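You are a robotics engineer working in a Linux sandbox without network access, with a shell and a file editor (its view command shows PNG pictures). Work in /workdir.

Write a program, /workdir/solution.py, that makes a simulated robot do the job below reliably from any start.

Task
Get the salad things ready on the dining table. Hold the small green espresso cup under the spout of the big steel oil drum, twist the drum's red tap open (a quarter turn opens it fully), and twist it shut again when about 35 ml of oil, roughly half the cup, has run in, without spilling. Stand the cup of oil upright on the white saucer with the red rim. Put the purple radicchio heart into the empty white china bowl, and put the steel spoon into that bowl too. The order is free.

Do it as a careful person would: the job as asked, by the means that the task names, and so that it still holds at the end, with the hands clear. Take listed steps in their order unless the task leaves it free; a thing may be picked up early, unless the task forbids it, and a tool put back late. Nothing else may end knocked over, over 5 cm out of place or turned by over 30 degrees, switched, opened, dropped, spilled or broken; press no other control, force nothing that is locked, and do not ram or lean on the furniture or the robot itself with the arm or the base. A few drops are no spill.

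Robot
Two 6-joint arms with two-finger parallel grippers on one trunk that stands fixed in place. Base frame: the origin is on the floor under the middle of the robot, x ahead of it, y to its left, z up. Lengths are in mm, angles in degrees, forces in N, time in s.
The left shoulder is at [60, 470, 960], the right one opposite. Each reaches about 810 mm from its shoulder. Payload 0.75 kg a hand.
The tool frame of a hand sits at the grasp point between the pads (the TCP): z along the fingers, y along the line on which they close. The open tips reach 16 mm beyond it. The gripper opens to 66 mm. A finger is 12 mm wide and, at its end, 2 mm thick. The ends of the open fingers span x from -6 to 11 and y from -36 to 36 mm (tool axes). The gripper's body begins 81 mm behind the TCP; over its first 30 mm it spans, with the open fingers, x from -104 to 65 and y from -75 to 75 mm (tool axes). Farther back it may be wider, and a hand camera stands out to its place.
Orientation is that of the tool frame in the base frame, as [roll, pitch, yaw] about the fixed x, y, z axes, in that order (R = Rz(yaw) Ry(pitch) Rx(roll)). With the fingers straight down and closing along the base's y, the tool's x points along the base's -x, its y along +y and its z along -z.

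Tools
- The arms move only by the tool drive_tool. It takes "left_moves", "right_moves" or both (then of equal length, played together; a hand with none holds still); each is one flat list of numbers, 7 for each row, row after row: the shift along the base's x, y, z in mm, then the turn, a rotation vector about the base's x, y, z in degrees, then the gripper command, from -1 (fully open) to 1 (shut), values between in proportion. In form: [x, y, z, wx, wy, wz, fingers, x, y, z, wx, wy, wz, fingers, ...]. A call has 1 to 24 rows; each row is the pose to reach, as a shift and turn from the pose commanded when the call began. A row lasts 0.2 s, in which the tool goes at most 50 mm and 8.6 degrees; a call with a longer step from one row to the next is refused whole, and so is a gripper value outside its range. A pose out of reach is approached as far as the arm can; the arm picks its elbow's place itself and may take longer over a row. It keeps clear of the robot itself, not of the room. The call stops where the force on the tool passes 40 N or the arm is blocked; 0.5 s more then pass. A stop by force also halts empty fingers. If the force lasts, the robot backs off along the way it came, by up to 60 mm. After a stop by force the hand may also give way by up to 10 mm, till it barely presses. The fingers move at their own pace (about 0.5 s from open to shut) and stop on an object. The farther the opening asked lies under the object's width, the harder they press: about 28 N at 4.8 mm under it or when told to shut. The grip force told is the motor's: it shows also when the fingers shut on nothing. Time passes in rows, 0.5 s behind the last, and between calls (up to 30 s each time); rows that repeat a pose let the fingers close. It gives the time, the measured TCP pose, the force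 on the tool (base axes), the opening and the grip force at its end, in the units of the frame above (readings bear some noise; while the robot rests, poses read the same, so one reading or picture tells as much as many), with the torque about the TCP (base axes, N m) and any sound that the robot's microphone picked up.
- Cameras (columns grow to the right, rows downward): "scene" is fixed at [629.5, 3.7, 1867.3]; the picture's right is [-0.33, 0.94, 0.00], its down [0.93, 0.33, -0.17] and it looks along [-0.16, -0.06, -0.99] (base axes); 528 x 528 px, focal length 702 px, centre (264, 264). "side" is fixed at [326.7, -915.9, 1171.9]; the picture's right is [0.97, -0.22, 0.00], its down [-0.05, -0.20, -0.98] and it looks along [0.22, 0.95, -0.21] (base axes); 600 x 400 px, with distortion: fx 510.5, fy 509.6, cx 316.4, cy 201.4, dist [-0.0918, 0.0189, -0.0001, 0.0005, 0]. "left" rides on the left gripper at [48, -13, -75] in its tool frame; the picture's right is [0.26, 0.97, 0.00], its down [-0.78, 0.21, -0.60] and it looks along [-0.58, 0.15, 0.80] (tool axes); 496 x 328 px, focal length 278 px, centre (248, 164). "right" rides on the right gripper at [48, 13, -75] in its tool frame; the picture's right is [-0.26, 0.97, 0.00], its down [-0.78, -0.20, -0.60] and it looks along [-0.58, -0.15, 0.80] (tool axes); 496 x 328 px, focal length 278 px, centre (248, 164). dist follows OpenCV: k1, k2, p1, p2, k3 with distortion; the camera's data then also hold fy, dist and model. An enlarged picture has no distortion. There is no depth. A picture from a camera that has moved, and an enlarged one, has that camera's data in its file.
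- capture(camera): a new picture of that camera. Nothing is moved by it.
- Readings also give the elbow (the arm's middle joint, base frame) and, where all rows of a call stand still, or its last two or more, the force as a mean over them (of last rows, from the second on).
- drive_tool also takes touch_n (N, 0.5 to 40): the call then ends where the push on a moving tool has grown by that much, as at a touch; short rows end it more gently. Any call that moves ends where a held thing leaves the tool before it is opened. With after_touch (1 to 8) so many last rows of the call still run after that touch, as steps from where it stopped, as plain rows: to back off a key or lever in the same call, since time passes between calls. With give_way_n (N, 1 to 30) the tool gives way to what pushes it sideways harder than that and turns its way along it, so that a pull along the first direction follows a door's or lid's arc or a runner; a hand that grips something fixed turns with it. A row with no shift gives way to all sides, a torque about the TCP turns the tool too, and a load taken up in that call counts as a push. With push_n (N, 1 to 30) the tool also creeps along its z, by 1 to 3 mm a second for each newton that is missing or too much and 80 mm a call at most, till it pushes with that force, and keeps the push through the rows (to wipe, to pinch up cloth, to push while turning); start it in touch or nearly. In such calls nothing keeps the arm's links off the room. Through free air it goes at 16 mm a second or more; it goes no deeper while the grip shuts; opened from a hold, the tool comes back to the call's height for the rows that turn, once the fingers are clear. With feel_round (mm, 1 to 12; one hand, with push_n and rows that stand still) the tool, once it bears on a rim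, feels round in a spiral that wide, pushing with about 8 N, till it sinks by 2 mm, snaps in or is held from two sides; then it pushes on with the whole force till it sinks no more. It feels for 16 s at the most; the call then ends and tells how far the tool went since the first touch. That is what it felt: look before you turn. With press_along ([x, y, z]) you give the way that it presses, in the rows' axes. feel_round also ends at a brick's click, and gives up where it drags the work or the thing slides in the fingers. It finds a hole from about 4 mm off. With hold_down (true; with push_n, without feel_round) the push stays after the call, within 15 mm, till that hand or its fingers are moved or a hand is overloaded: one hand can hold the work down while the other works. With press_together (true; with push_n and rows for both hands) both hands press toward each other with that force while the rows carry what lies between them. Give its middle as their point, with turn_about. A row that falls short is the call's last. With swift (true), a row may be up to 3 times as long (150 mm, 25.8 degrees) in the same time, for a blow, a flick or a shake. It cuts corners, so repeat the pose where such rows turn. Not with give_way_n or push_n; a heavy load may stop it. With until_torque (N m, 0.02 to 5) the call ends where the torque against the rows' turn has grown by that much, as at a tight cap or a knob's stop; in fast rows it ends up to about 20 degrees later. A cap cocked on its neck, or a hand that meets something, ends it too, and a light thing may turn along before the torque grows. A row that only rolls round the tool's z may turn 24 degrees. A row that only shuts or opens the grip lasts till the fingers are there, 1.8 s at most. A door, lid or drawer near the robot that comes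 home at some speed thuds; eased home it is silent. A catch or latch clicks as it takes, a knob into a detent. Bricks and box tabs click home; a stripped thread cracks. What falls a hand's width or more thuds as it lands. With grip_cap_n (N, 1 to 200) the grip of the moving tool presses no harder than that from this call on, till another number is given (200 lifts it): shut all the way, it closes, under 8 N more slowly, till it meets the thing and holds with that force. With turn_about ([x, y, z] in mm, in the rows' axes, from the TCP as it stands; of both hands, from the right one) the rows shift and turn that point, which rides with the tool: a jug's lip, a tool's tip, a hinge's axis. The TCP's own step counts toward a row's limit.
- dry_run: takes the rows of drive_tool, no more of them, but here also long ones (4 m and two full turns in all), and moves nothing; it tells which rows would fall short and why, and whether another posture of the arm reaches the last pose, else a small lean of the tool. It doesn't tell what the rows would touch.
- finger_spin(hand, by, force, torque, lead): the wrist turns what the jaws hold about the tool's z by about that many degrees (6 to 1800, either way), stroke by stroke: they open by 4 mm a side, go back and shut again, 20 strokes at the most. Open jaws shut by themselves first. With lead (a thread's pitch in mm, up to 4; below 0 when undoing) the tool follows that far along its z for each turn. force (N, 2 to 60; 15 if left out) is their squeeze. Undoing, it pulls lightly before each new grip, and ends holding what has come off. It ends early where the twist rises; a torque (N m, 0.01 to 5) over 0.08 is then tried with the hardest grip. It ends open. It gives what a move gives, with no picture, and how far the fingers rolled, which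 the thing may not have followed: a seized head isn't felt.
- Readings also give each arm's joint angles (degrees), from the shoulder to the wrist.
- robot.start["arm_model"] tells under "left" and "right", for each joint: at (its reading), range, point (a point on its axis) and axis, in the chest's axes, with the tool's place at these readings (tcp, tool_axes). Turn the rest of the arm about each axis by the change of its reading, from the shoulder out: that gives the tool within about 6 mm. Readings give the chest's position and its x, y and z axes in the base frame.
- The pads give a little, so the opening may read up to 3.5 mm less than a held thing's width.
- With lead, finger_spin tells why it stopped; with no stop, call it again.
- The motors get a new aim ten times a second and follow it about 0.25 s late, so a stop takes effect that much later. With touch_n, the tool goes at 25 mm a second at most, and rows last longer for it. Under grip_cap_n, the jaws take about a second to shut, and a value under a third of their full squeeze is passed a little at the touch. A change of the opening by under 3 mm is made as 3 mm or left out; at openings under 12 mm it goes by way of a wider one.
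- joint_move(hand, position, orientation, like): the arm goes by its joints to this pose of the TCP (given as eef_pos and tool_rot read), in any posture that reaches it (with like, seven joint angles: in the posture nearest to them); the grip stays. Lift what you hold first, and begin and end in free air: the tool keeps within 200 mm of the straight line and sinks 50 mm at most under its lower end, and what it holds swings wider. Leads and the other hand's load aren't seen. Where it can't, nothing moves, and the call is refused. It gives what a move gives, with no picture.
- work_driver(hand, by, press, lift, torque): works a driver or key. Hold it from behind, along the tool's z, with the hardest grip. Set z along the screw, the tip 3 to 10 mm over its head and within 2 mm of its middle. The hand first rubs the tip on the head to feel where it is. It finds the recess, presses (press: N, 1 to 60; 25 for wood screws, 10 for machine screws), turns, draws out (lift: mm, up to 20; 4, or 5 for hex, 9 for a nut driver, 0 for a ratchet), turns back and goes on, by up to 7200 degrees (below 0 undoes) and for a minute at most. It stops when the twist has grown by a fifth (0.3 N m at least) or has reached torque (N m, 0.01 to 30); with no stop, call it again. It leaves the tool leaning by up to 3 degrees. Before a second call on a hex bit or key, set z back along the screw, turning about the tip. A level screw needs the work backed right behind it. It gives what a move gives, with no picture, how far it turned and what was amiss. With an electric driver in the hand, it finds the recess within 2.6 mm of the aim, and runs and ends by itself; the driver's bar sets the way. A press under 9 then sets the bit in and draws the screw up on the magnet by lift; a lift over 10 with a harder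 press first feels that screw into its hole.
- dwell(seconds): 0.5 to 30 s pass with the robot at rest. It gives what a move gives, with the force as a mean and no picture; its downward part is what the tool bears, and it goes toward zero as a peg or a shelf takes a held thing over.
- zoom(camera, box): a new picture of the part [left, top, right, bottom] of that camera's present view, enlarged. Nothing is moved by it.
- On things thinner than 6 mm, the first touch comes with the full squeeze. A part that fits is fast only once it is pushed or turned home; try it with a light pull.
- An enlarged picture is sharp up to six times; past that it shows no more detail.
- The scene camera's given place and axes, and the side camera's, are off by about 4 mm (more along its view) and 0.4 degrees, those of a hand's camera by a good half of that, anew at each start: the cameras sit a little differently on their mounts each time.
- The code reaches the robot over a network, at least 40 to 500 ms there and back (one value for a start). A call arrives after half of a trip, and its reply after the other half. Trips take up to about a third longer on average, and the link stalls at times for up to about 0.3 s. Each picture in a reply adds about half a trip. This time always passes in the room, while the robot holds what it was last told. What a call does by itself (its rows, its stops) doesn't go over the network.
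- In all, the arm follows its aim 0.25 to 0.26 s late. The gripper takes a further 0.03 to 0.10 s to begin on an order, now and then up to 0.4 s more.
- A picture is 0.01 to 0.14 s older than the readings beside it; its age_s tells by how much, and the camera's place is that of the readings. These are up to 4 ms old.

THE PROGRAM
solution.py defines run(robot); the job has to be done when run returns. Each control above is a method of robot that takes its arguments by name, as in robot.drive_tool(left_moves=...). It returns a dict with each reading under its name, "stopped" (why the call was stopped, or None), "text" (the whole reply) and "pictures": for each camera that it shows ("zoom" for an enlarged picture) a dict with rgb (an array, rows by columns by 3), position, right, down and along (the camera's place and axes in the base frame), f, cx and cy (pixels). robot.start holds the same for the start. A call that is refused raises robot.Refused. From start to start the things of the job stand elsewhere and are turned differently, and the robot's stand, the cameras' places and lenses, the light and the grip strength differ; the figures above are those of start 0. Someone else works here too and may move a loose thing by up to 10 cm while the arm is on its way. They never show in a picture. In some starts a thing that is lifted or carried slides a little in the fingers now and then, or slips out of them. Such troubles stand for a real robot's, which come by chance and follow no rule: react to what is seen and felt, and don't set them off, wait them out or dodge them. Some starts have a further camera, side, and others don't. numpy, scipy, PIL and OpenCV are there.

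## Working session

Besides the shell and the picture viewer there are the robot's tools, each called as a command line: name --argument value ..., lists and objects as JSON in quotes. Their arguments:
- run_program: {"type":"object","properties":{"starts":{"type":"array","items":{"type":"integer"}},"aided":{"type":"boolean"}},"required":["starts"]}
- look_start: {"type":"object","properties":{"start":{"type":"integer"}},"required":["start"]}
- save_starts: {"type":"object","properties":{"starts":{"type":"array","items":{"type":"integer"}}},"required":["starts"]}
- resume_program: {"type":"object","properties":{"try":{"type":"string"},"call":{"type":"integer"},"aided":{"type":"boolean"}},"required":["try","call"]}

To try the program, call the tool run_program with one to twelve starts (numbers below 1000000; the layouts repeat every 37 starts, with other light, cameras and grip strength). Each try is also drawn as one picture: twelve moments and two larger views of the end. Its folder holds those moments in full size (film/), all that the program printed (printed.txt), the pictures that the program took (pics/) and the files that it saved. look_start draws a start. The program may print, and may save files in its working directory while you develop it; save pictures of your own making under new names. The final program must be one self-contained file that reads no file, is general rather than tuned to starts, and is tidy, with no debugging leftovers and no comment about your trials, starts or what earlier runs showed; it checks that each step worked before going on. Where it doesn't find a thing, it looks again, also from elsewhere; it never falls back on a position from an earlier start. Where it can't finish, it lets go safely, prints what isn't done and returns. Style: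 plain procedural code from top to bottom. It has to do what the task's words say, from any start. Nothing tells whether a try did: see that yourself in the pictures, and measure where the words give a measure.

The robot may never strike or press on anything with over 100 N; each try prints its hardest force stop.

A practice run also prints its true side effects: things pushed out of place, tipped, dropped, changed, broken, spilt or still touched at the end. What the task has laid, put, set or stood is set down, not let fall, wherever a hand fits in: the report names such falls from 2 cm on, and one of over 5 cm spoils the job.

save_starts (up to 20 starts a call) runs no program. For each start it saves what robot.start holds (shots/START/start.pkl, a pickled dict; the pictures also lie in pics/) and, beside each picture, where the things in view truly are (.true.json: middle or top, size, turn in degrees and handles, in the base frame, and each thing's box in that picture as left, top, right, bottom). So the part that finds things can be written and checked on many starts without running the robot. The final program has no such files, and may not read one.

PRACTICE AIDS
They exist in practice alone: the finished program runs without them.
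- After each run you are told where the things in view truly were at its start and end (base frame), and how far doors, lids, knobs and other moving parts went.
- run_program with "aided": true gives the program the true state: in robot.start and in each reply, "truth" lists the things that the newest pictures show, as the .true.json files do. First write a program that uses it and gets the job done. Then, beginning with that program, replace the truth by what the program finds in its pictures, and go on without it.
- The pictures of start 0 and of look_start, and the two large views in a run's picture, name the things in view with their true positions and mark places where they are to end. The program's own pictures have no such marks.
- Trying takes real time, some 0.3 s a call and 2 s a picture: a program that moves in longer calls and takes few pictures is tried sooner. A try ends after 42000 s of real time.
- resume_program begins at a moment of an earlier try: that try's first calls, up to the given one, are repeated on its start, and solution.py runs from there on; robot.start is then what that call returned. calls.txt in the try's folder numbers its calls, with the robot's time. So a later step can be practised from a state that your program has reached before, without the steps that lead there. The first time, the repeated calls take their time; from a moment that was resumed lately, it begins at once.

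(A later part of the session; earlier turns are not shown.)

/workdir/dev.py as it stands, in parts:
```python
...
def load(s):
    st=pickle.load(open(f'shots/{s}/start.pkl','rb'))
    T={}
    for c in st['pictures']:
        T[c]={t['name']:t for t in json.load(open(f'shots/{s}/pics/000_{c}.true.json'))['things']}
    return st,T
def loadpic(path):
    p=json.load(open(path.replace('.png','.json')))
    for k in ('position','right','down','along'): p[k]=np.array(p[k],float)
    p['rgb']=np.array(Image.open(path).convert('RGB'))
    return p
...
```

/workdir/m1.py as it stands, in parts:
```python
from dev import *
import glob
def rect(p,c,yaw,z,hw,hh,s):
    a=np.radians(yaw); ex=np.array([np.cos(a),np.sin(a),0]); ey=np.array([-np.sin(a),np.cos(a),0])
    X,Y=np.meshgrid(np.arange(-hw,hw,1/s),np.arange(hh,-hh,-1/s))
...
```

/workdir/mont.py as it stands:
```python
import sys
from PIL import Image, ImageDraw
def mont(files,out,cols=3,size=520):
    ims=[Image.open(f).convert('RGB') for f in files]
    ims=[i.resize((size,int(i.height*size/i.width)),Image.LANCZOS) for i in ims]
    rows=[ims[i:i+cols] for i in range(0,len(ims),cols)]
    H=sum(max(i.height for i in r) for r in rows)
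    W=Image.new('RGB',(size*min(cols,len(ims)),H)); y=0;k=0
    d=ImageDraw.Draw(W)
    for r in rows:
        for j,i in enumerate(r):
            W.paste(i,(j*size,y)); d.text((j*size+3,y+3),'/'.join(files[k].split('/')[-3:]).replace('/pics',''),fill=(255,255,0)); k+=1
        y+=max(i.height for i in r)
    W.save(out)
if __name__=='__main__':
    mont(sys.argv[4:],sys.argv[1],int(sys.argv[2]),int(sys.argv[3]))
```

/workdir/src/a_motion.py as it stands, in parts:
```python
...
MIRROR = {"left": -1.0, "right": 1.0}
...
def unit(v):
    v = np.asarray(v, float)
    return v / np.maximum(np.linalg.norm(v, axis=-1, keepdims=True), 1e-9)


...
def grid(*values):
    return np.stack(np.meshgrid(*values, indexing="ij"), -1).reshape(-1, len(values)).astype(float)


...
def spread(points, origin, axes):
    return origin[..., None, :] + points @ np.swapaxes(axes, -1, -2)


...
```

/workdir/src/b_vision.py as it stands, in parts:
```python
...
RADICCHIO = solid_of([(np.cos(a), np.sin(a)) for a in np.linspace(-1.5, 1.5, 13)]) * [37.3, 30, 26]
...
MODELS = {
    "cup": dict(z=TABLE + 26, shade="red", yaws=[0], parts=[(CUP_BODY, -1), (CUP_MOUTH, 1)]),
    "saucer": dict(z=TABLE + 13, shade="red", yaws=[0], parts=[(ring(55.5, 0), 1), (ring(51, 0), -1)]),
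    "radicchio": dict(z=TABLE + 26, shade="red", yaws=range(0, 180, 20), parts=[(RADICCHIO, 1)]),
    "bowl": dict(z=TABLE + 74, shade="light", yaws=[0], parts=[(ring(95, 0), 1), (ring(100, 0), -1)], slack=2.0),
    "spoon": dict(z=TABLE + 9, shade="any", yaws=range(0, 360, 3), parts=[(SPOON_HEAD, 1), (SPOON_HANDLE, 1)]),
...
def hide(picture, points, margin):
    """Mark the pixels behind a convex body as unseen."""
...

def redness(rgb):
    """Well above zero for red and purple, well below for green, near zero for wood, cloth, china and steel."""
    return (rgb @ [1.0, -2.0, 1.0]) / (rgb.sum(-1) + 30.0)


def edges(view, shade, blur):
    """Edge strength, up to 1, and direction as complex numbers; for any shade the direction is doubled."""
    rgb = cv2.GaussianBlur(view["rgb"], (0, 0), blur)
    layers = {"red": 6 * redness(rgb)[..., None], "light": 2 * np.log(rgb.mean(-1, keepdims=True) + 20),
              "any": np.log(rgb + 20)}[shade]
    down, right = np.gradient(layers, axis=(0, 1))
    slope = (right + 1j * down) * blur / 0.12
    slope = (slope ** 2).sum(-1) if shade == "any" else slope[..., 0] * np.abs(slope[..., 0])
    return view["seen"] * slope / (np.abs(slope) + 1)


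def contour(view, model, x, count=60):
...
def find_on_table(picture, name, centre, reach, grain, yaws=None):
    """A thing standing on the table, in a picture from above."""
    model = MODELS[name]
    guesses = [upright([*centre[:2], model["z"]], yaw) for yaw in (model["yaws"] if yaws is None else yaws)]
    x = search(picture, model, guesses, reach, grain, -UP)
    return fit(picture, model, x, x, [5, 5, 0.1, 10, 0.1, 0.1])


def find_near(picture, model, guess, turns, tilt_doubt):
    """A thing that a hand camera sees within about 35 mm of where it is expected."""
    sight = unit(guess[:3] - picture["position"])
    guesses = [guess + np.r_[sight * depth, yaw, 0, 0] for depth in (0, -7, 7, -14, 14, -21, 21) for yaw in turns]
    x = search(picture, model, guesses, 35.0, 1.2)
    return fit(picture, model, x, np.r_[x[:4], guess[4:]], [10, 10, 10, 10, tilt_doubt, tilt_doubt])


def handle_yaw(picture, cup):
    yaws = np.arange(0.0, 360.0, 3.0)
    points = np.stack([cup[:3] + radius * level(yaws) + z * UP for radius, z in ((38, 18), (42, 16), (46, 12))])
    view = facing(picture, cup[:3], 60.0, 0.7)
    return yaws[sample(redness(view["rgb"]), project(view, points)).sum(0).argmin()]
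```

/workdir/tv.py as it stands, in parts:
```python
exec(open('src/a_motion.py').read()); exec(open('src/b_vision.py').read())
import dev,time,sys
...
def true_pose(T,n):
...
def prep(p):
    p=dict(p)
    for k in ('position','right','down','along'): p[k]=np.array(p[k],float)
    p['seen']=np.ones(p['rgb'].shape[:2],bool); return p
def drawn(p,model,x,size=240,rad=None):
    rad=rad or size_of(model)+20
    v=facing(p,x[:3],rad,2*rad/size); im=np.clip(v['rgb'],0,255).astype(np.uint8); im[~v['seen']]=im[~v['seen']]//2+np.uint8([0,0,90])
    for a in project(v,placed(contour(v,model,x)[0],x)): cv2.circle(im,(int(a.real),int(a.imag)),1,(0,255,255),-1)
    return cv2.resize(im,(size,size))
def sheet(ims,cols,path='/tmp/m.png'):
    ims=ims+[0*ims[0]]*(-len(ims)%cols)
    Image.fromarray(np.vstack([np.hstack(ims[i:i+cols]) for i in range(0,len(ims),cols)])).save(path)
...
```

View /tmp/m.png

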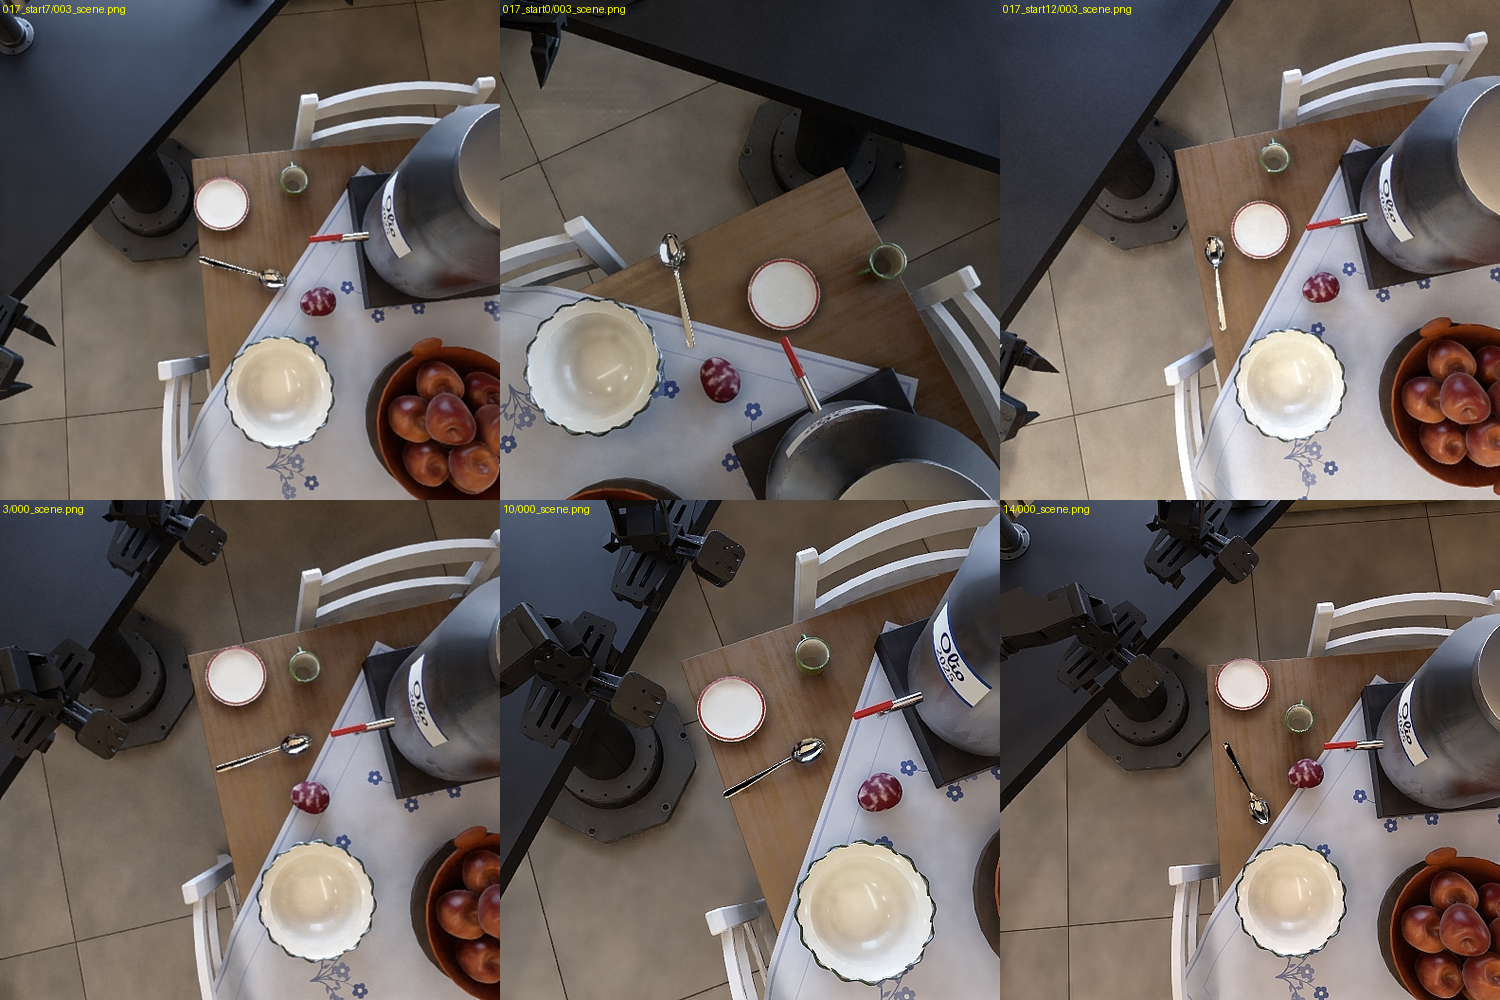

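```bash
cd /workdir && python -c "import scipy,cv2,numpy;print(scipy.__version__,cv2.__version__,numpy.__version__)"; cat runs/017_start7/pics/004_zoom.json; echo; cat runs/017_start7/pics/019_right.json; echo; cat > tn.py <<'E'
exec(open('tv.py').read().split("def one")[0])
def tool_of(p,hand):
    s=-MIRROR[hand]
    al=unit([-0.576,0.156*s,0.802]); r=unit(np.cross([0,0,1],al)*-1); r=r*np.sign(r[1]); M=np.array([r,np.cross(al,r),al]).T
    R=np.array([p['right'],p['down'],p['along']]).T@M.T
    return p['position']-R@[48,-13*s,-75],R
def finger(width, side):
    half = width / 2
    return np.vstack([grid((-7, 8), (half, half + 3), (16,)), grid((-29, 27), (half + 7, half + 24), (-45,))]) * [1, side, 1]
def handpic(path,hand,width=66):
    p=prep(dev.loadpic(path)); t,R=tool_of(p,hand)
    for side in (-1,1): hide(p,spread(finger(width,side),t,R),.03)
    return p,t,R
if __name__=='__main__':
  ims=[]
  for s in (7,0,12):
    st,T=dev.load(s)
    for k,n in (('019_right','radicchio'),('025_right','radicchio'),('031_right','radicchio'),('037_right','bowl'),('043_right','spoon'),('049_right','spoon'),('058_left','cup'),('064_left','cup'),('072_left','saucer')):
        p,t,R=handpic(f'runs/017_start{s}/pics/{k}.png',k[4:]); g=true_pose(T['scene'],n); t0=time.time()
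        x,q=find_near(p,MODELS[n],g,{'spoon':range(-9,10,3),'radicchio':(-15,0,15)}.get(n,[0]),4. if n!='radicchio' else 1.)
        print(s,k,n,x-g,'tool',(x[:3]-g[:3])@R,round(q,2),round(time.time()-t0,1)); ims.append(drawn(p,MODELS[n],x,200))
  sheet(ims,9)
E
python tn.py
```

```text
1.16.1 4.12.0 2.3.5
{"position": [603.1, -190.1, 1841.3], "right": [0.7787, 0.6274, 0.0], "down": [0.617, -0.7658, -0.1813], "along": [-0.1137, 0.1412, -0.9834], "f": 2639.6, "cx": 298.2, "cy": 163.8, "age_s": 0.072}
{"position": [541.0, -117.1, 888.4], "right": [-0.4989, 0.8421, 0.2049], "down": [0.1311, -0.1603, 0.9783], "along": [0.8566, 0.5149, -0.0304], "f": 277.7, "cx": 248.0, "cy": 164.0, "age_s": 0.025}
7 019_right radicchio [ 33.9  18.  -11.2  26.5  -0.    0.5] tool [-13.9  -7.9  36.6] 0.84 0.1
7 025_right radicchio [ 13.9   0.5 -12.9  11.6   0.5  -0.3] tool [ 3.4 -8.5 16.5] 0.87 0.1
7 031_right radicchio [-2.1 13.8 42.1 20.3  0.  -0. ] tool [-37.8  11.8 -20. ] 0.26 0.1
7 037_right bowl [15.7  6.   0.2  1.8  1.7  2.8] tool [-13.8  -0.9   9.5] 0.59 0.1
7 043_right spoon [ 7.6 -3.9 -3.4  3.9 -0.6  4.1] tool [-3.9 -6.6  5. ] 0.77 0.2
7 049_right spoon [ 24.7   4.9 -23.   -2.4   0.7  -4.1] tool [-15.   -5.3  30.1] 0.88 0.3
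7 058_left cup [-8.1  2.5 10.7  6.1 -0.7 -1.7] tool [ -4.3  -3.2 -12.5] 0.93 0.0
7 064_left cup [-5.8  0.8  7.3  0.8 -0.7 -3.6] tool [-3.3 -3.2 -8.2] 0.92 0.0
7 072_left saucer [22.6  3.8 28.5  0.   0.   0. ] tool [-28.6  21.1  -8.9] 0.0 0.0
0 019_right radicchio [ 19.6  16.4 -14.3  -0.8   0.2  -0.2] tool [-4.3 -0.  28.9] 0.83 0.1
0 025_right radicchio [ 2.6 -1.8 -9.1 -6.4  0.4 -0.5] tool [ 6.6 -3.   6.3] 0.87 0.1
0 031_right radicchio [ 15.3  26.2  22.4 -11.2  -0.    0.1] tool [-35.3   9.9   8.8] 0.15 0.1
0 037_right bowl [-2.9 -8.2  0.1 -2.   1.1  0.1] tool [ 4.9 -6.3 -3.5] 0.61 0.1
0 043_right spoon [ 32.2  12.4 -40.3   0.1  -1.6   6.1] tool [-18.1  -5.8  49.5] 0.65 0.3
0 049_right spoon [ 35.2  11.8 -44.4   2.5   8.1  -3.5] tool [-18.7  -8.1  54.2] 0.76 0.3
0 058_left cup [-10.4  -5.1   3.7   1.7   0.2   0.8] tool [ -0.4 -10.6  -6. ] 1.03 0.0
0 064_left cup [-8.4 -9.5  0.3 -2.1  0.3 -0.1] tool [ -0.1 -12.7  -0.5] 1.01 0.0
0 072_left saucer [19.2 13.4 37.9 -1.2  2.1 -1.5] tool [-32.9  23.4 -18.9] 0.2 0.1
12 019_right radicchio [ 23.9  16.2 -10.7 -15.9  -0.6   0.3] tool [-9.3 -3.  29.2] 0.85 0.1
12 025_right radicchio [ 19.3   8.5 -19.2  17.1  -1.3  -0.1] tool [ 2.6 -5.9 27.8] 0.9 0.1
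12 031_right radicchio [  7.4  11.8  35.4 -15.1   0.2  -0.2] tool [-36.2   3.8 -11.1] 0.26 0.1
12 037_right bowl [ 3.6 -1.5  0.1 -3.6  0.   0.8] tool [-2.2 -2.9  1.5] 0.8 0.1Traceback (most recent call last):
  File "/workdir/tn.py", line 19, in <module>
    p,t,R=handpic(f'runs/017_start{s}/pics/{k}.png',k[4:]); g=true_pose(T['scene'],n); t0=time.time()
          ~~~~~~~^^^^^^^^^^^^^^^^^^^^^^^^^^^^^^^^^^^^^^^^^
  File "/workdir/tn.py", line 11, in handpic
    p=prep(dev.loadpic(path)); t,R=tool_of(p,hand)
           ~~~~~~~~~~~^^^^^^
  File "/workdir/dev.py", line 10, in loadpic
    p=json.load(open(path.replace('.png','.json')))
                ~~~~^^^^^^^^^^^^^^^^^^^^^^^^^^^^^^
FileNotFoundError: [Errno 2] No such file or directory: 'runs/017_start12/pics/043_right.json'
```

View /tmp/m.png

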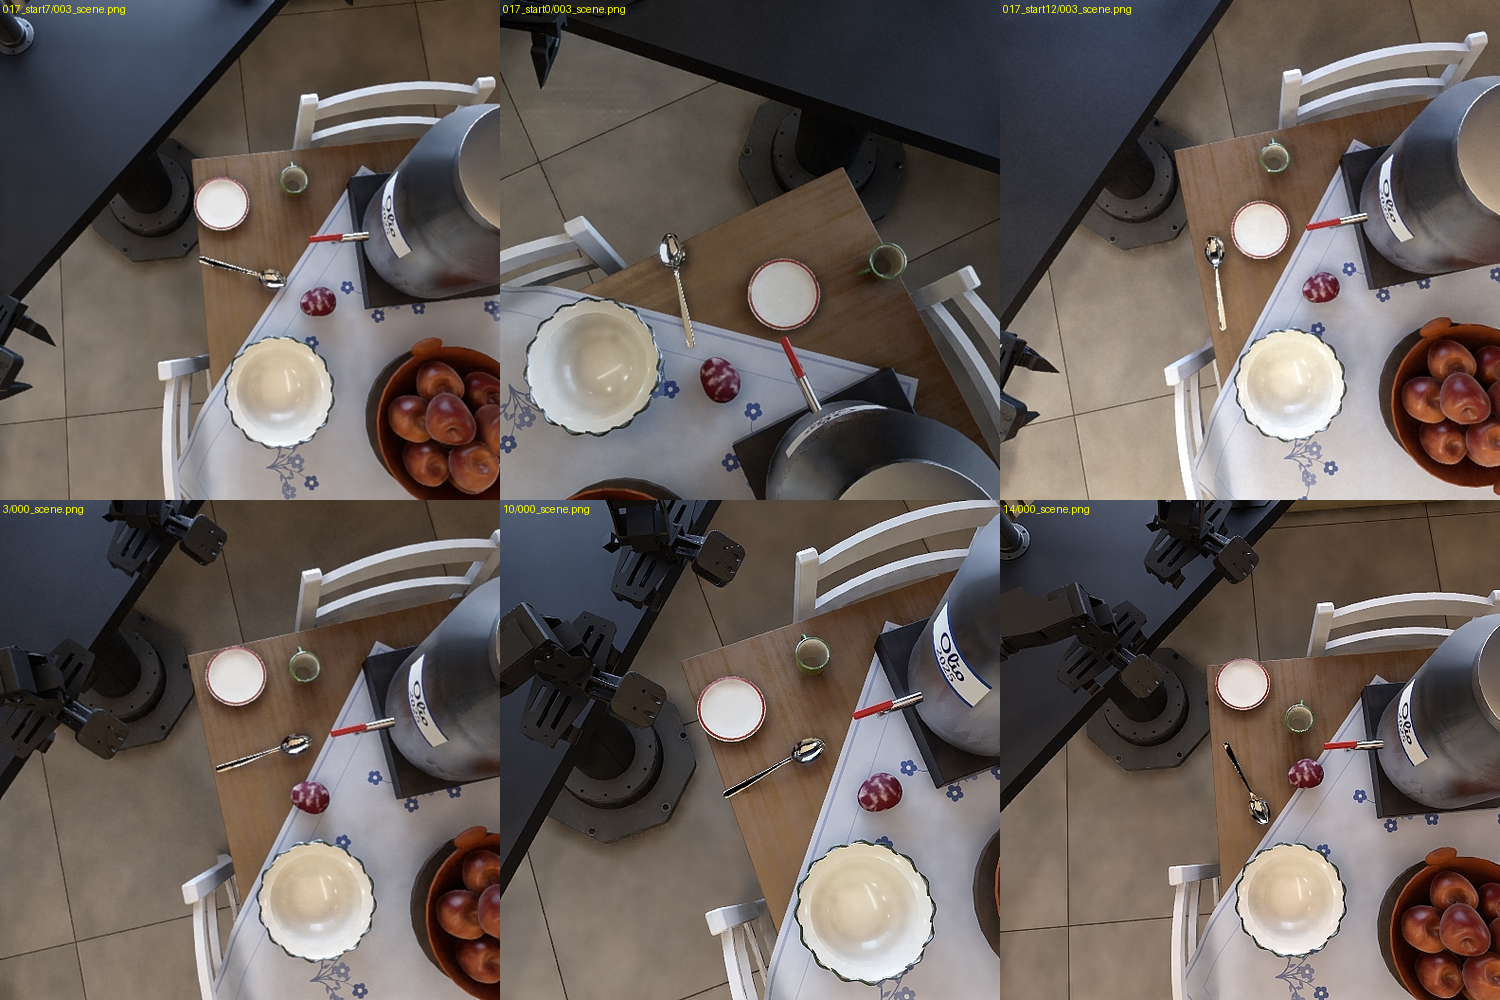

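```bash
cd /workdir && python - <<'E'
s=open('tn.py').read()
a=s.index("    for k,n in (("); b=s.index("        p,t,R=handpic")
s=s[:a]+"    import glob\n    for k,n in zip([f[-13:-4].lstrip('/') for f in sorted(glob.glob(f'runs/017_start{s}/pics/*t.png'))[2:]],['radicchio']*3+['bowl','spoon','spoon','cup','cup','saucer']):\n"+s[b:]
open('tn.py','w').write(s)
E
python tn.py | tail -9;  python mont.py /tmp/m2.png 3 496 runs/017_start7/pics/0{19,25,31,37,43,49}_right.png runs/017_start7/pics/0{58,64,72}_left.png
```

```text
12 019_right radicchio [ 23.9  16.2 -10.7 -15.9  -0.6   0.3] tool [-9.3 -3.  29.2] 0.85 0.1
12 025_right radicchio [ 19.3   8.5 -19.2  17.1  -1.3  -0.1] tool [ 2.6 -5.9 27.8] 0.9 0.1
12 031_right radicchio [  7.4  11.8  35.4 -15.1   0.2  -0.2] tool [-36.2   3.8 -11.1] 0.26 0.1
12 037_right bowl [ 3.6 -1.5  0.1 -3.6  0.   0.8] tool [-2.2 -2.9  1.5] 0.8 0.1
12 045_right spoon [ 29.9 -39.1   0.6  -0.3   1.    0.7] tool [-46.4  -2.7  16.1] 0.53 0.3
12 051_right spoon [ -0.2  -7.1 -13.2   2.7  -3.8   1.5] tool [-0.5 -4.8 14.2] 0.92 0.3
12 060_left cup [-2.1 13.3  5.2 -7.9 -1.6  0.9] tool [  1.6   8.8 -11.3] 0.89 0.0
12 066_left cup [ 2.4 12.7  3.2 -5.3 -0.9 -0.4] tool [ 1.1 11.2 -7. ] 0.92 0.0
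12 074_left saucer [20.  24.6 33.2 -2.   2.3 -1.8] tool [-24.7  31.4 -22.7] 0.11 0.1
```

View /tmp/m.png

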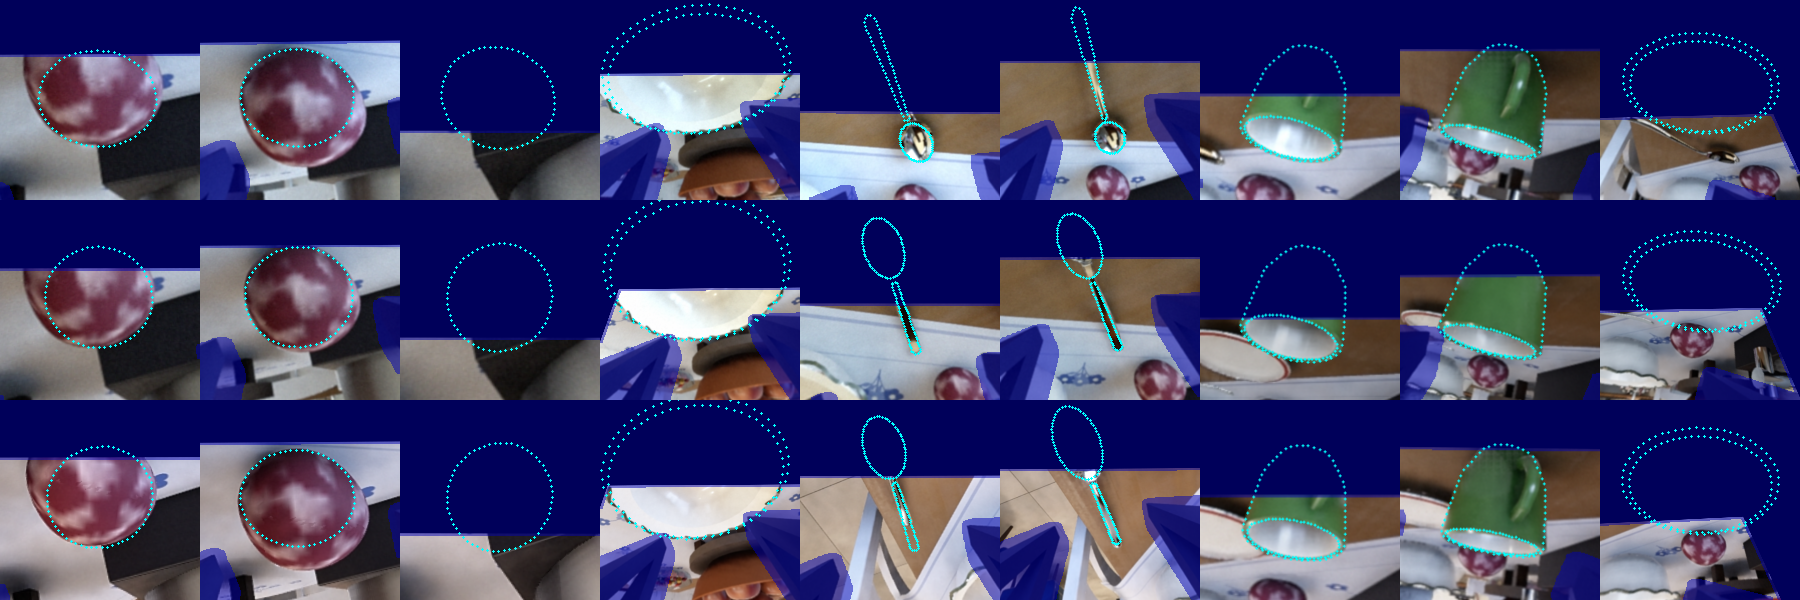

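View /tmp/m2.png

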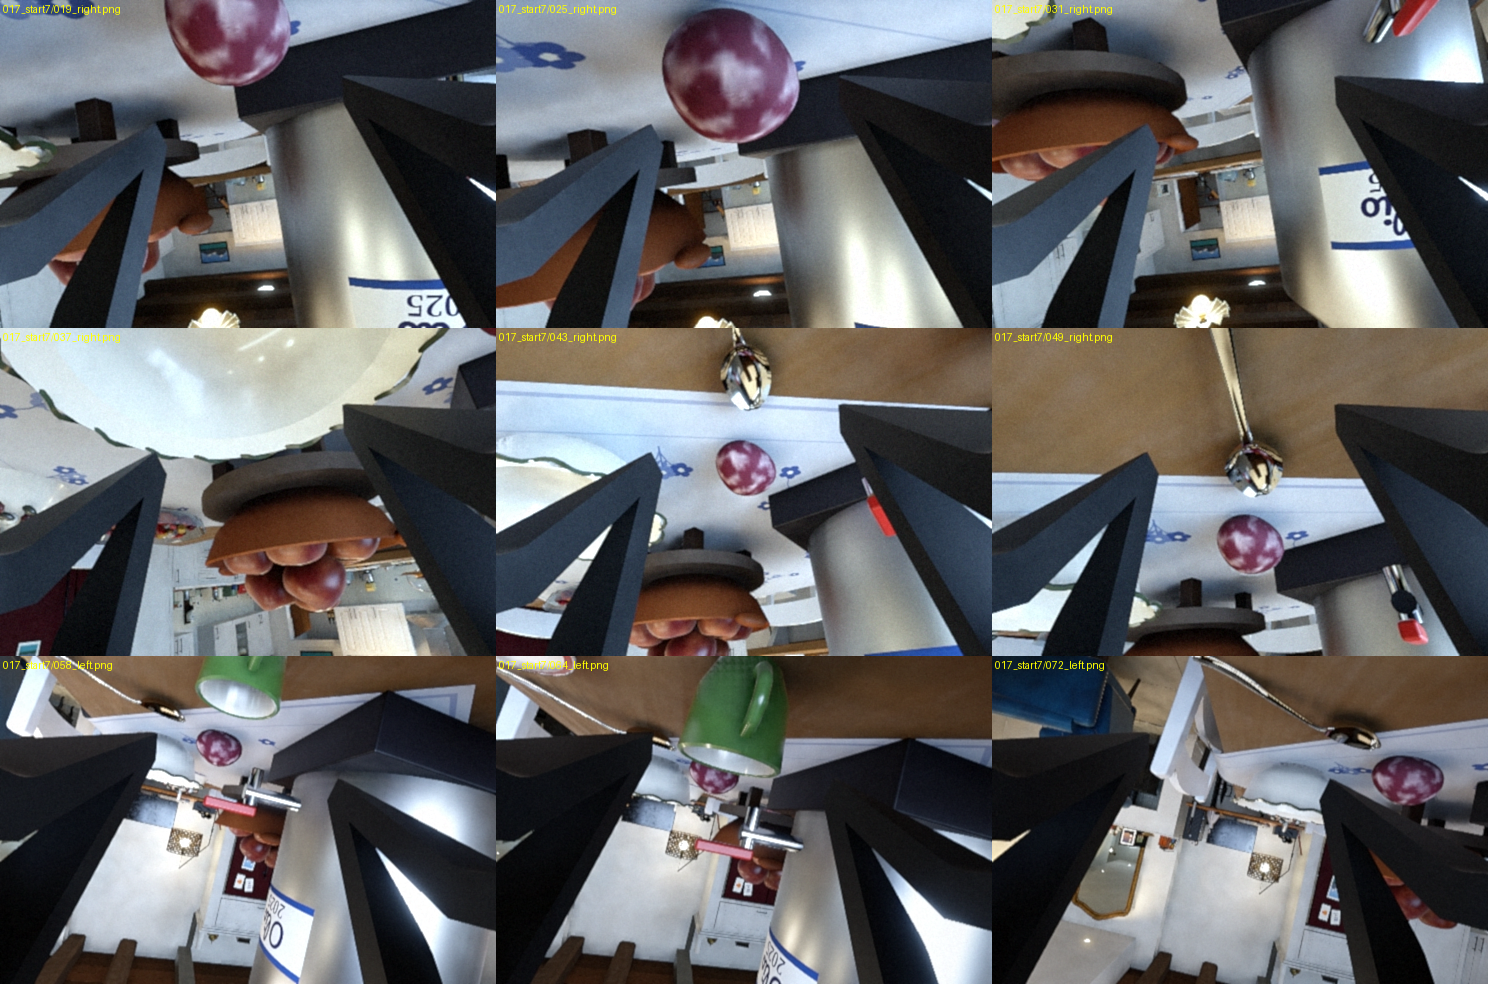

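```bash
cd /workdir && cat > t5.py <<'E'
exec(open('tn.py').read().split("if __name__")[0])
ims=[]
for f in ['017_start7/pics/025_right','017_start0/pics/025_right','017_start12/pics/025_right','017_start7/pics/010_zoom','017_start0/pics/010_zoom','017_start12/pics/010_zoom','017_start7/pics/011_zoom','017_start0/pics/011_zoom']:
    p=dev.loadpic(f'runs/{f}.png'); rgb=p['rgb']
    if 'right' in f: rgb=rgb[0:200,130:330]
    rgb=cv2.resize(rgb,(240,240),interpolation=cv2.INTER_AREA)
    r=redness(cv2.GaussianBlur(rgb.astype(np.float32),(0,0),1))
    ims.append(np.vstack([rgb,cv2.applyColorMap(np.clip((r+.05)/.3*255,0,255).astype(np.uint8),cv2.COLORMAP_JET)[...,::-1]])); print(p['rgb'].shape,np.median(r))
sheet(ims,8)
E
python t5.py
```

```text
(328, 496, 3) 0.019053721648033116
(328, 496, 3) 0.01683743814668561
(328, 496, 3) 0.04688306603043048
(528, 528, 3) 0.020667710737721376
(528, 528, 3) 0.017782092720611077
(528, 528, 3) 0.023918740379420746
(396, 600, 3) 0.012484357789825977
(396, 600, 3) 0.011656022463652181
```

View /tmp/m.png

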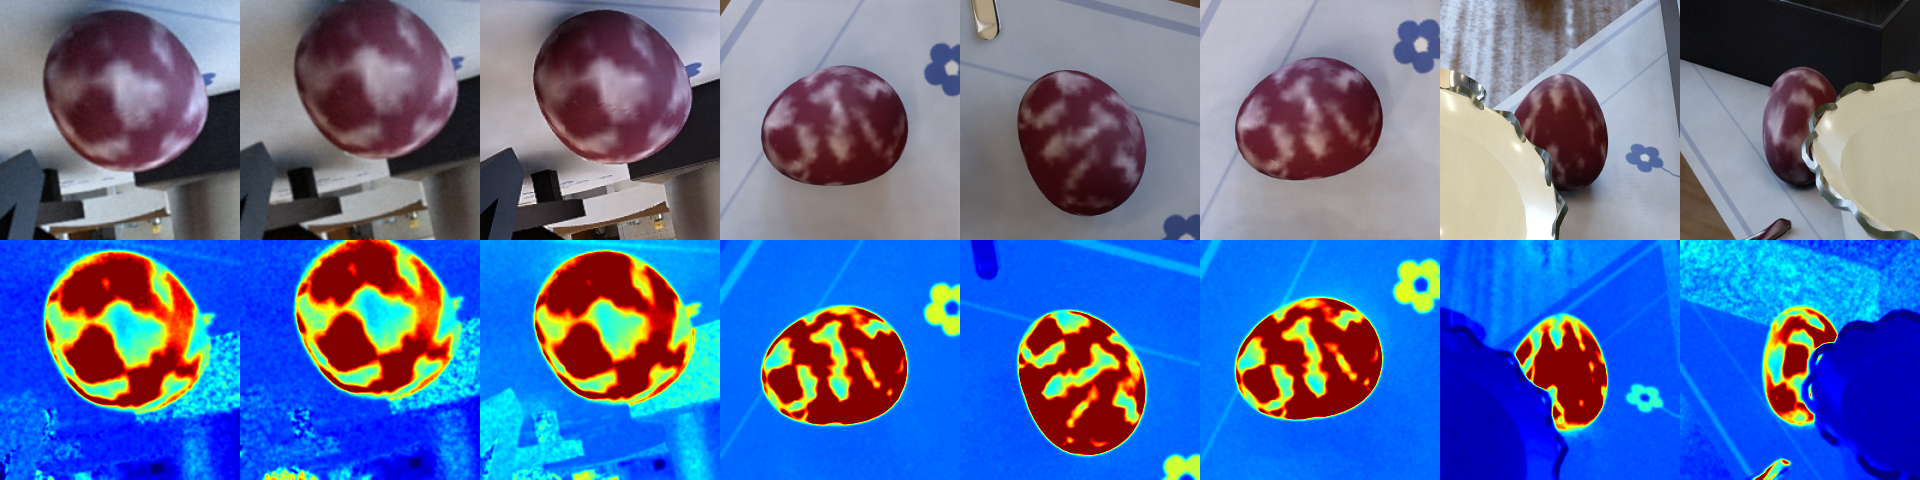

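```bash
cd /workdir && python - <<'E'
s=open('src/b_vision.py').read()
s=s.replace('''def edges(view, shade, blur):
    """Edge strength, up to 1, and direction as complex numbers; for any shade the direction is doubled."""
    rgb = cv2.GaussianBlur(view["rgb"], (0, 0), blur)
    layers = {"red": 6 * redness(rgb)[..., None], "light": 2 * np.log(rgb.mean(-1, keepdims=True) + 20),
              "any": np.log(rgb + 20)}[shade]
    down, right = np.gradient(layers, axis=(0, 1))
''','''def redness(rgb):
    """Well above zero for red, well below for green, near zero for wood, cloth, china and steel."""
    return (rgb @ [1.0, -2.0, 1.0]) / (rgb.sum(-1) + 30.0)


def purpleness(rgb):
    return np.clip(np.minimum(rgb @ [1.0, -1.0, 0.0], rgb @ [0.5, -2.5, 2.0]) / (rgb.sum(-1) + 60.0), 0.0, 0.07) * 12


def edges(view, shade, blur):
    """Edge strength, up to 1, and direction as complex numbers; for any shade the direction is doubled."""
    rgb = view["rgb"]
    layers = {"red": 6 * redness(rgb), "purple": purpleness(rgb), "light": 2 * np.log(rgb.mean(-1) + 20),
              "any": np.log(rgb + 20)}[shade]
    down, right = np.gradient(np.atleast_3d(cv2.GaussianBlur(layers, (0, 0), blur)), axis=(0, 1))
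''').replace('''def redness(rgb):
    """Well above zero for red and purple, well below for green, near zero for wood, cloth, china and steel."""
    return (rgb @ [1.0, -2.0, 1.0]) / (rgb.sum(-1) + 30.0)


''','').replace('shade="red", yaws=range(0, 180, 20), parts=[(RADICCHIO, 1)])','shade="purple", yaws=range(0, 180, 20), parts=[(RADICCHIO, 1)], slack=2.0)')
open('src/b_vision.py','w').write(s)
E
cat > t6.py <<'E'
exec(open('tn.py').read().split("if __name__")[0])
ims=[]
for s in (7,0,12):
    st,T=dev.load(s)
    for k in ('019_right','025_right'):
        p,t,R=handpic(f'runs/017_start{s}/pics/{k}.png','right'); n='radicchio'; g=true_pose(T['scene'],n)
        x,q=find_near(p,MODELS[n],g,[0],1.)
        print(s,k,n,x-g,'tool',(x[:3]-g[:3])@R,round(q,2)); ims.append(drawn(p,MODELS[n],x,200))
    for k,n in (('004','spoon'),('006','bowl'),('008','saucer'),('010','radicchio'),('012','cup')):
        p=prep(dev.loadpic(f'runs/017_start{s}/pics/{k}_zoom.png')); g=true_pose(T['scene'],n)
        x,q=find_on_table(p,n,g,30,1.0)
        if n=='cup': x[3]=handle_yaw(p,x)
        print(s,k,n,x-g,round(q,2)); ims.append(drawn(p,MODELS[n],x,200))
sheet(ims,7)
E
python t6.py
```

```text
7 019_right radicchio [-4.4 -7.2  2.   7.4  0.5 -0.2] tool [ 3.3 -2.7 -7.5] 0.94
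7 025_right radicchio [-6.2 -9.3  1.4  9.9  1.3 -0.5] tool [ 5.5 -3.1 -9.4] 0.83
7 004 spoon [-0.8 -4.  -0.   0.  -0.   0. ] 0.92
7 006 bowl [  -0.9   -3.6    0.  -136.6   -0.    -0. ] 0.96
7 008 saucer [   0.8   -2.9    0.  -114.9    0.1    0.1] 1.0
7 010 radicchio [   0.1   -4.8   -0.  -172.6    0.    -0. ] 1.0
7 012 cup [-1.1 -1.2  0.   3.   0.   0. ] 0.99
0 019_right radicchio [ 1.7  0.6 -6.7 10.   0.8 -0.3] tool [ 4.3 -0.6  5.4] 1.03
0 025_right radicchio [-7.4 -5.6 -3.9  9.7  1.4 -0.8] tool [ 8.8  0.5 -4.9] 0.79
0 004 spoon [ 10.    4.6  -0.  360.2   0.   -0. ] 0.85
0 006 bowl [   9.     2.8    0.  -135.7   -0.    -0. ] 1.0
0 008 saucer [ 10.1   2.2   0.1 153.5   0.    0.1] 1.0
0 010 radicchio [  10.5    2.8   -0.  -175.7    0.     0. ] 1.0
0 012 cup [ 10.1   2.2   0.  359.    0.    0.1] 1.0
12 019_right radicchio [ 5.   1.5 -3.9 10.5  0.6 -0.2] tool [ 0.1 -2.1  6.2] 1.0
12 025_right radicchio [-6.1 -6.1 -1.2  9.3  1.  -0.7] tool [ 6.3 -0.7 -6. ] 0.67
12 004 spoon [-5.3 -2.1 -0.  -0.2 -0.  -0. ] 0.92
12 006 bowl [  -4.8   -2.2    0.  -135.3   -0.    -0. ] 0.92
12 008 saucer [ -4.4  -2.1   0.  136.6   0.    0. ] 1.0
12 010 radicchio [  -4.6   -2.7   -0.  -174.     0.     0. ] 1.0
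12 012 cup [-7.2  1.6  0.   4.   0.1  0. ] 1.0
```

View /tmp/m.png

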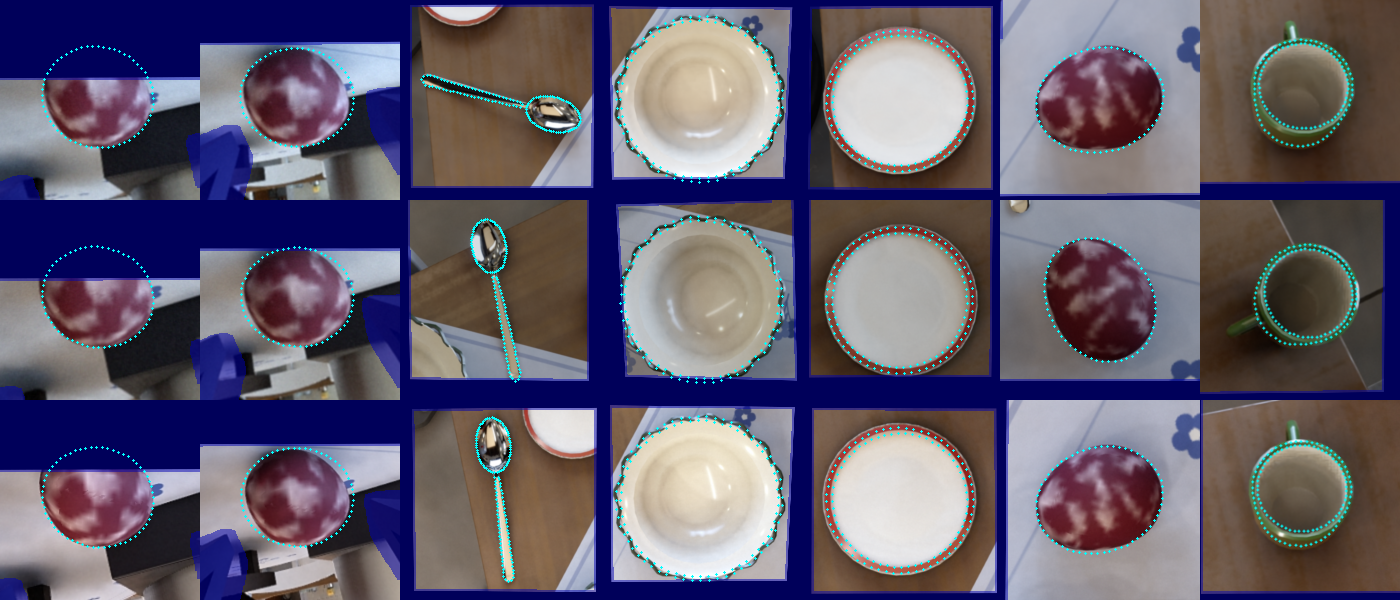

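```bash
cd /workdir && time python t3.py; python mont.py /tmp/m.png 2 600 shots/26/pics/000_scene.png shots/26/pics/000_side.png; cat runs/014_start1/printed.txt | head -40
```

```text
== tap [608.5, 71]
[(0, 15, 52), (0, 20, 50), (0, 25, 50), (0, 30, 50), (0, 35, 51), (5, 15, 52), (5, 20, 51), (5, 25, 51), (5, 30, 51), (5, 35, 52), (10, 15, 54), (10, 20, 53), (10, 25, 52), (10, 30, 53), (10, 35, 54), (15, 15, 56), (15, 20, 55), (15, 25, 55), (15, 30, 55), (15, 35, 56), (20, 15, 58), (20, 20, 58), (20, 25, 57), (20, 30, 58), (20, 35, 60)]
score d env tap table | h dip cu cv | dh dr
[[ 16.  17.  19.  20.  14. -25.  28.   6.   7.  20.  35.]] [[ 11.  16.  11.  19.  14. -30.  28.   6.   7.  10.  35.]]
[[ 12.  12.  19.  20.  21. -25.  32.   6.   7.  20.  35.]] [[ 11.  11.  11.  19.  21. -30.  32.   6.   7.  10.  35.]]
[[ 13.  13.  13.  19.  28. -30.  36.   6.   7.  20.  30.]] [[  9.  12.   9.  17.  28. -35.  36.   6.   7.  10.  35.]]
[[ 12.  12.  13.  15.  34. -35.  40.   6.   7.  20.  25.]] [[  7.   7.  13.  15.  34. -35.  40.   6.   7.  10.  30.]]
== tap [679, 71]
[(0, 15, 66), (0, 20, 66), (0, 25, 68), (5, 15, 69)]
score d env tap table | h dip cu cv | dh dr
[[  8.   8.  11.  19.  14. -30.  28.   6.   7.   5.  15.]] [[  8.   8.  11.  19.  14. -30.  28.   6.   7.   5.  15.]]
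[[  5.   5.  11.  19.  21. -30.  32.   6.   7.   5.  15.]] [[  5.   5.  11.  19.  21. -30.  32.   6.   7.   5.  15.]]
[[  6.   6.   8.  15.  28. -40.  36.   6.   7.   0.  25.]] [[  6.   6.   8.  15.  28. -40.  36.   6.   7.   0.  25.]]
[[  4.   4.   7.  12.  34. -40.  40.   6.   7.   0.  25.]] [[  4.   4.   7.  12.  34. -40.  40.   6.   7.   0.  25.]]
== tap [608, 142]
[(0, 15, 65), (0, 20, 64), (0, 25, 66), (5, 15, 65), (5, 20, 65), (5, 25, 66), (10, 15, 67), (10, 20, 67)]
score d env tap table | h dip cu cv | dh dr
[[ 11.  12.  11.  19.  14. -30.  28.   6.   7.   5.  25.]] [[ 11.  12.  11.  19.  14. -30.  28.   6.   7.   5.  25.]]
[[  7.   7.  11.  19.  21. -30.  32.   6.   7.   5.  20.]] [[  7.   7.  11.  19.  21. -30.  32.   6.   7.   5.  20.]]
[[  8.  11.   8.  15.  28. -40.  36.   6.   7.  10.  20.]] [[  8.  11.   8.  15.  28. -40.  36.   6.   7.  10.  20.]]
[[  7.   8.   7.  12.  34. -40.  40.   6.   7.  10.  20.]] [[  7.   8.   7.  12.  34. -40.  40.   6.   7.  10.  20.]]
== tap [643, 106]
[(0, 15, 64), (0, 20, 64), (0, 25, 65), (0, 30, 67), (5, 15, 66), (5, 20, 66), (5, 25, 67), (10, 15, 68), (10, 20, 69)]
score d env tap table | h dip cu cv | dh dr
[[ 11.  12.  11.  19.  14. -30.  28.   6.   7.   5.  25.]] [[ 11.  12.  11.  19.  14. -30.  28.   6.   7.   5.  25.]]
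[[  7.   7.  11.  19.  21. -30.  32.   6.   7.   5.  25.]] [[  7.   7.  11.  19.  21. -30.  32.   6.   7.   5.  25.]]
[[  8.  11.   8.  15.  28. -40.  36.   6.   7.  10.  20.]] [[  8.  11.   8.  15.  28. -40.  36.   6.   7.  10.  20.]]
[[  7.   8.   7.  12.  34. -40.  40.   6.   7.  10.  20.]] [[  7.   8.   7.  12.  34. -40.  40.   6.   7.  10.  20.]]
128.4 35.7 
130.5 35.8 
132.1 F [14.4, 4.3, -10.4] {'name': 'oil tap', 'centre': [591.0, 56.0, 905.0], 'handles': [[583.0, 47.0, 905.0]], 'moves': 'turns', 'axis': [0.0, 0.0, 1.0], 'pivot': [608.0, 72.0, 902.0], 'now': -0.0, 'shut_open': [0.0, 90.0]}
t=137.6 move right err [0.8 1.9 8.2] [ 0.7 -0.4  0.2] F [15.9, 10.9, -8.9] q [  43.1   44.6    0.    68.4 -149.3    5.3  -28.9]
{'name': 'oil tap', 'centre': [592.0, 54.0, 904.0], 'handles': [[584.0, 46.0, 904.0]], 'moves': 'turns', 'axis': [0.0, 0.0, 1.0], 'pivot': [608.0, 71.0, 902.0], 'now': 0.0, 'shut_open': [0.0, 90.0]}
real	0m4.287s
user	0m4.254s
sys	0m0.086s
```

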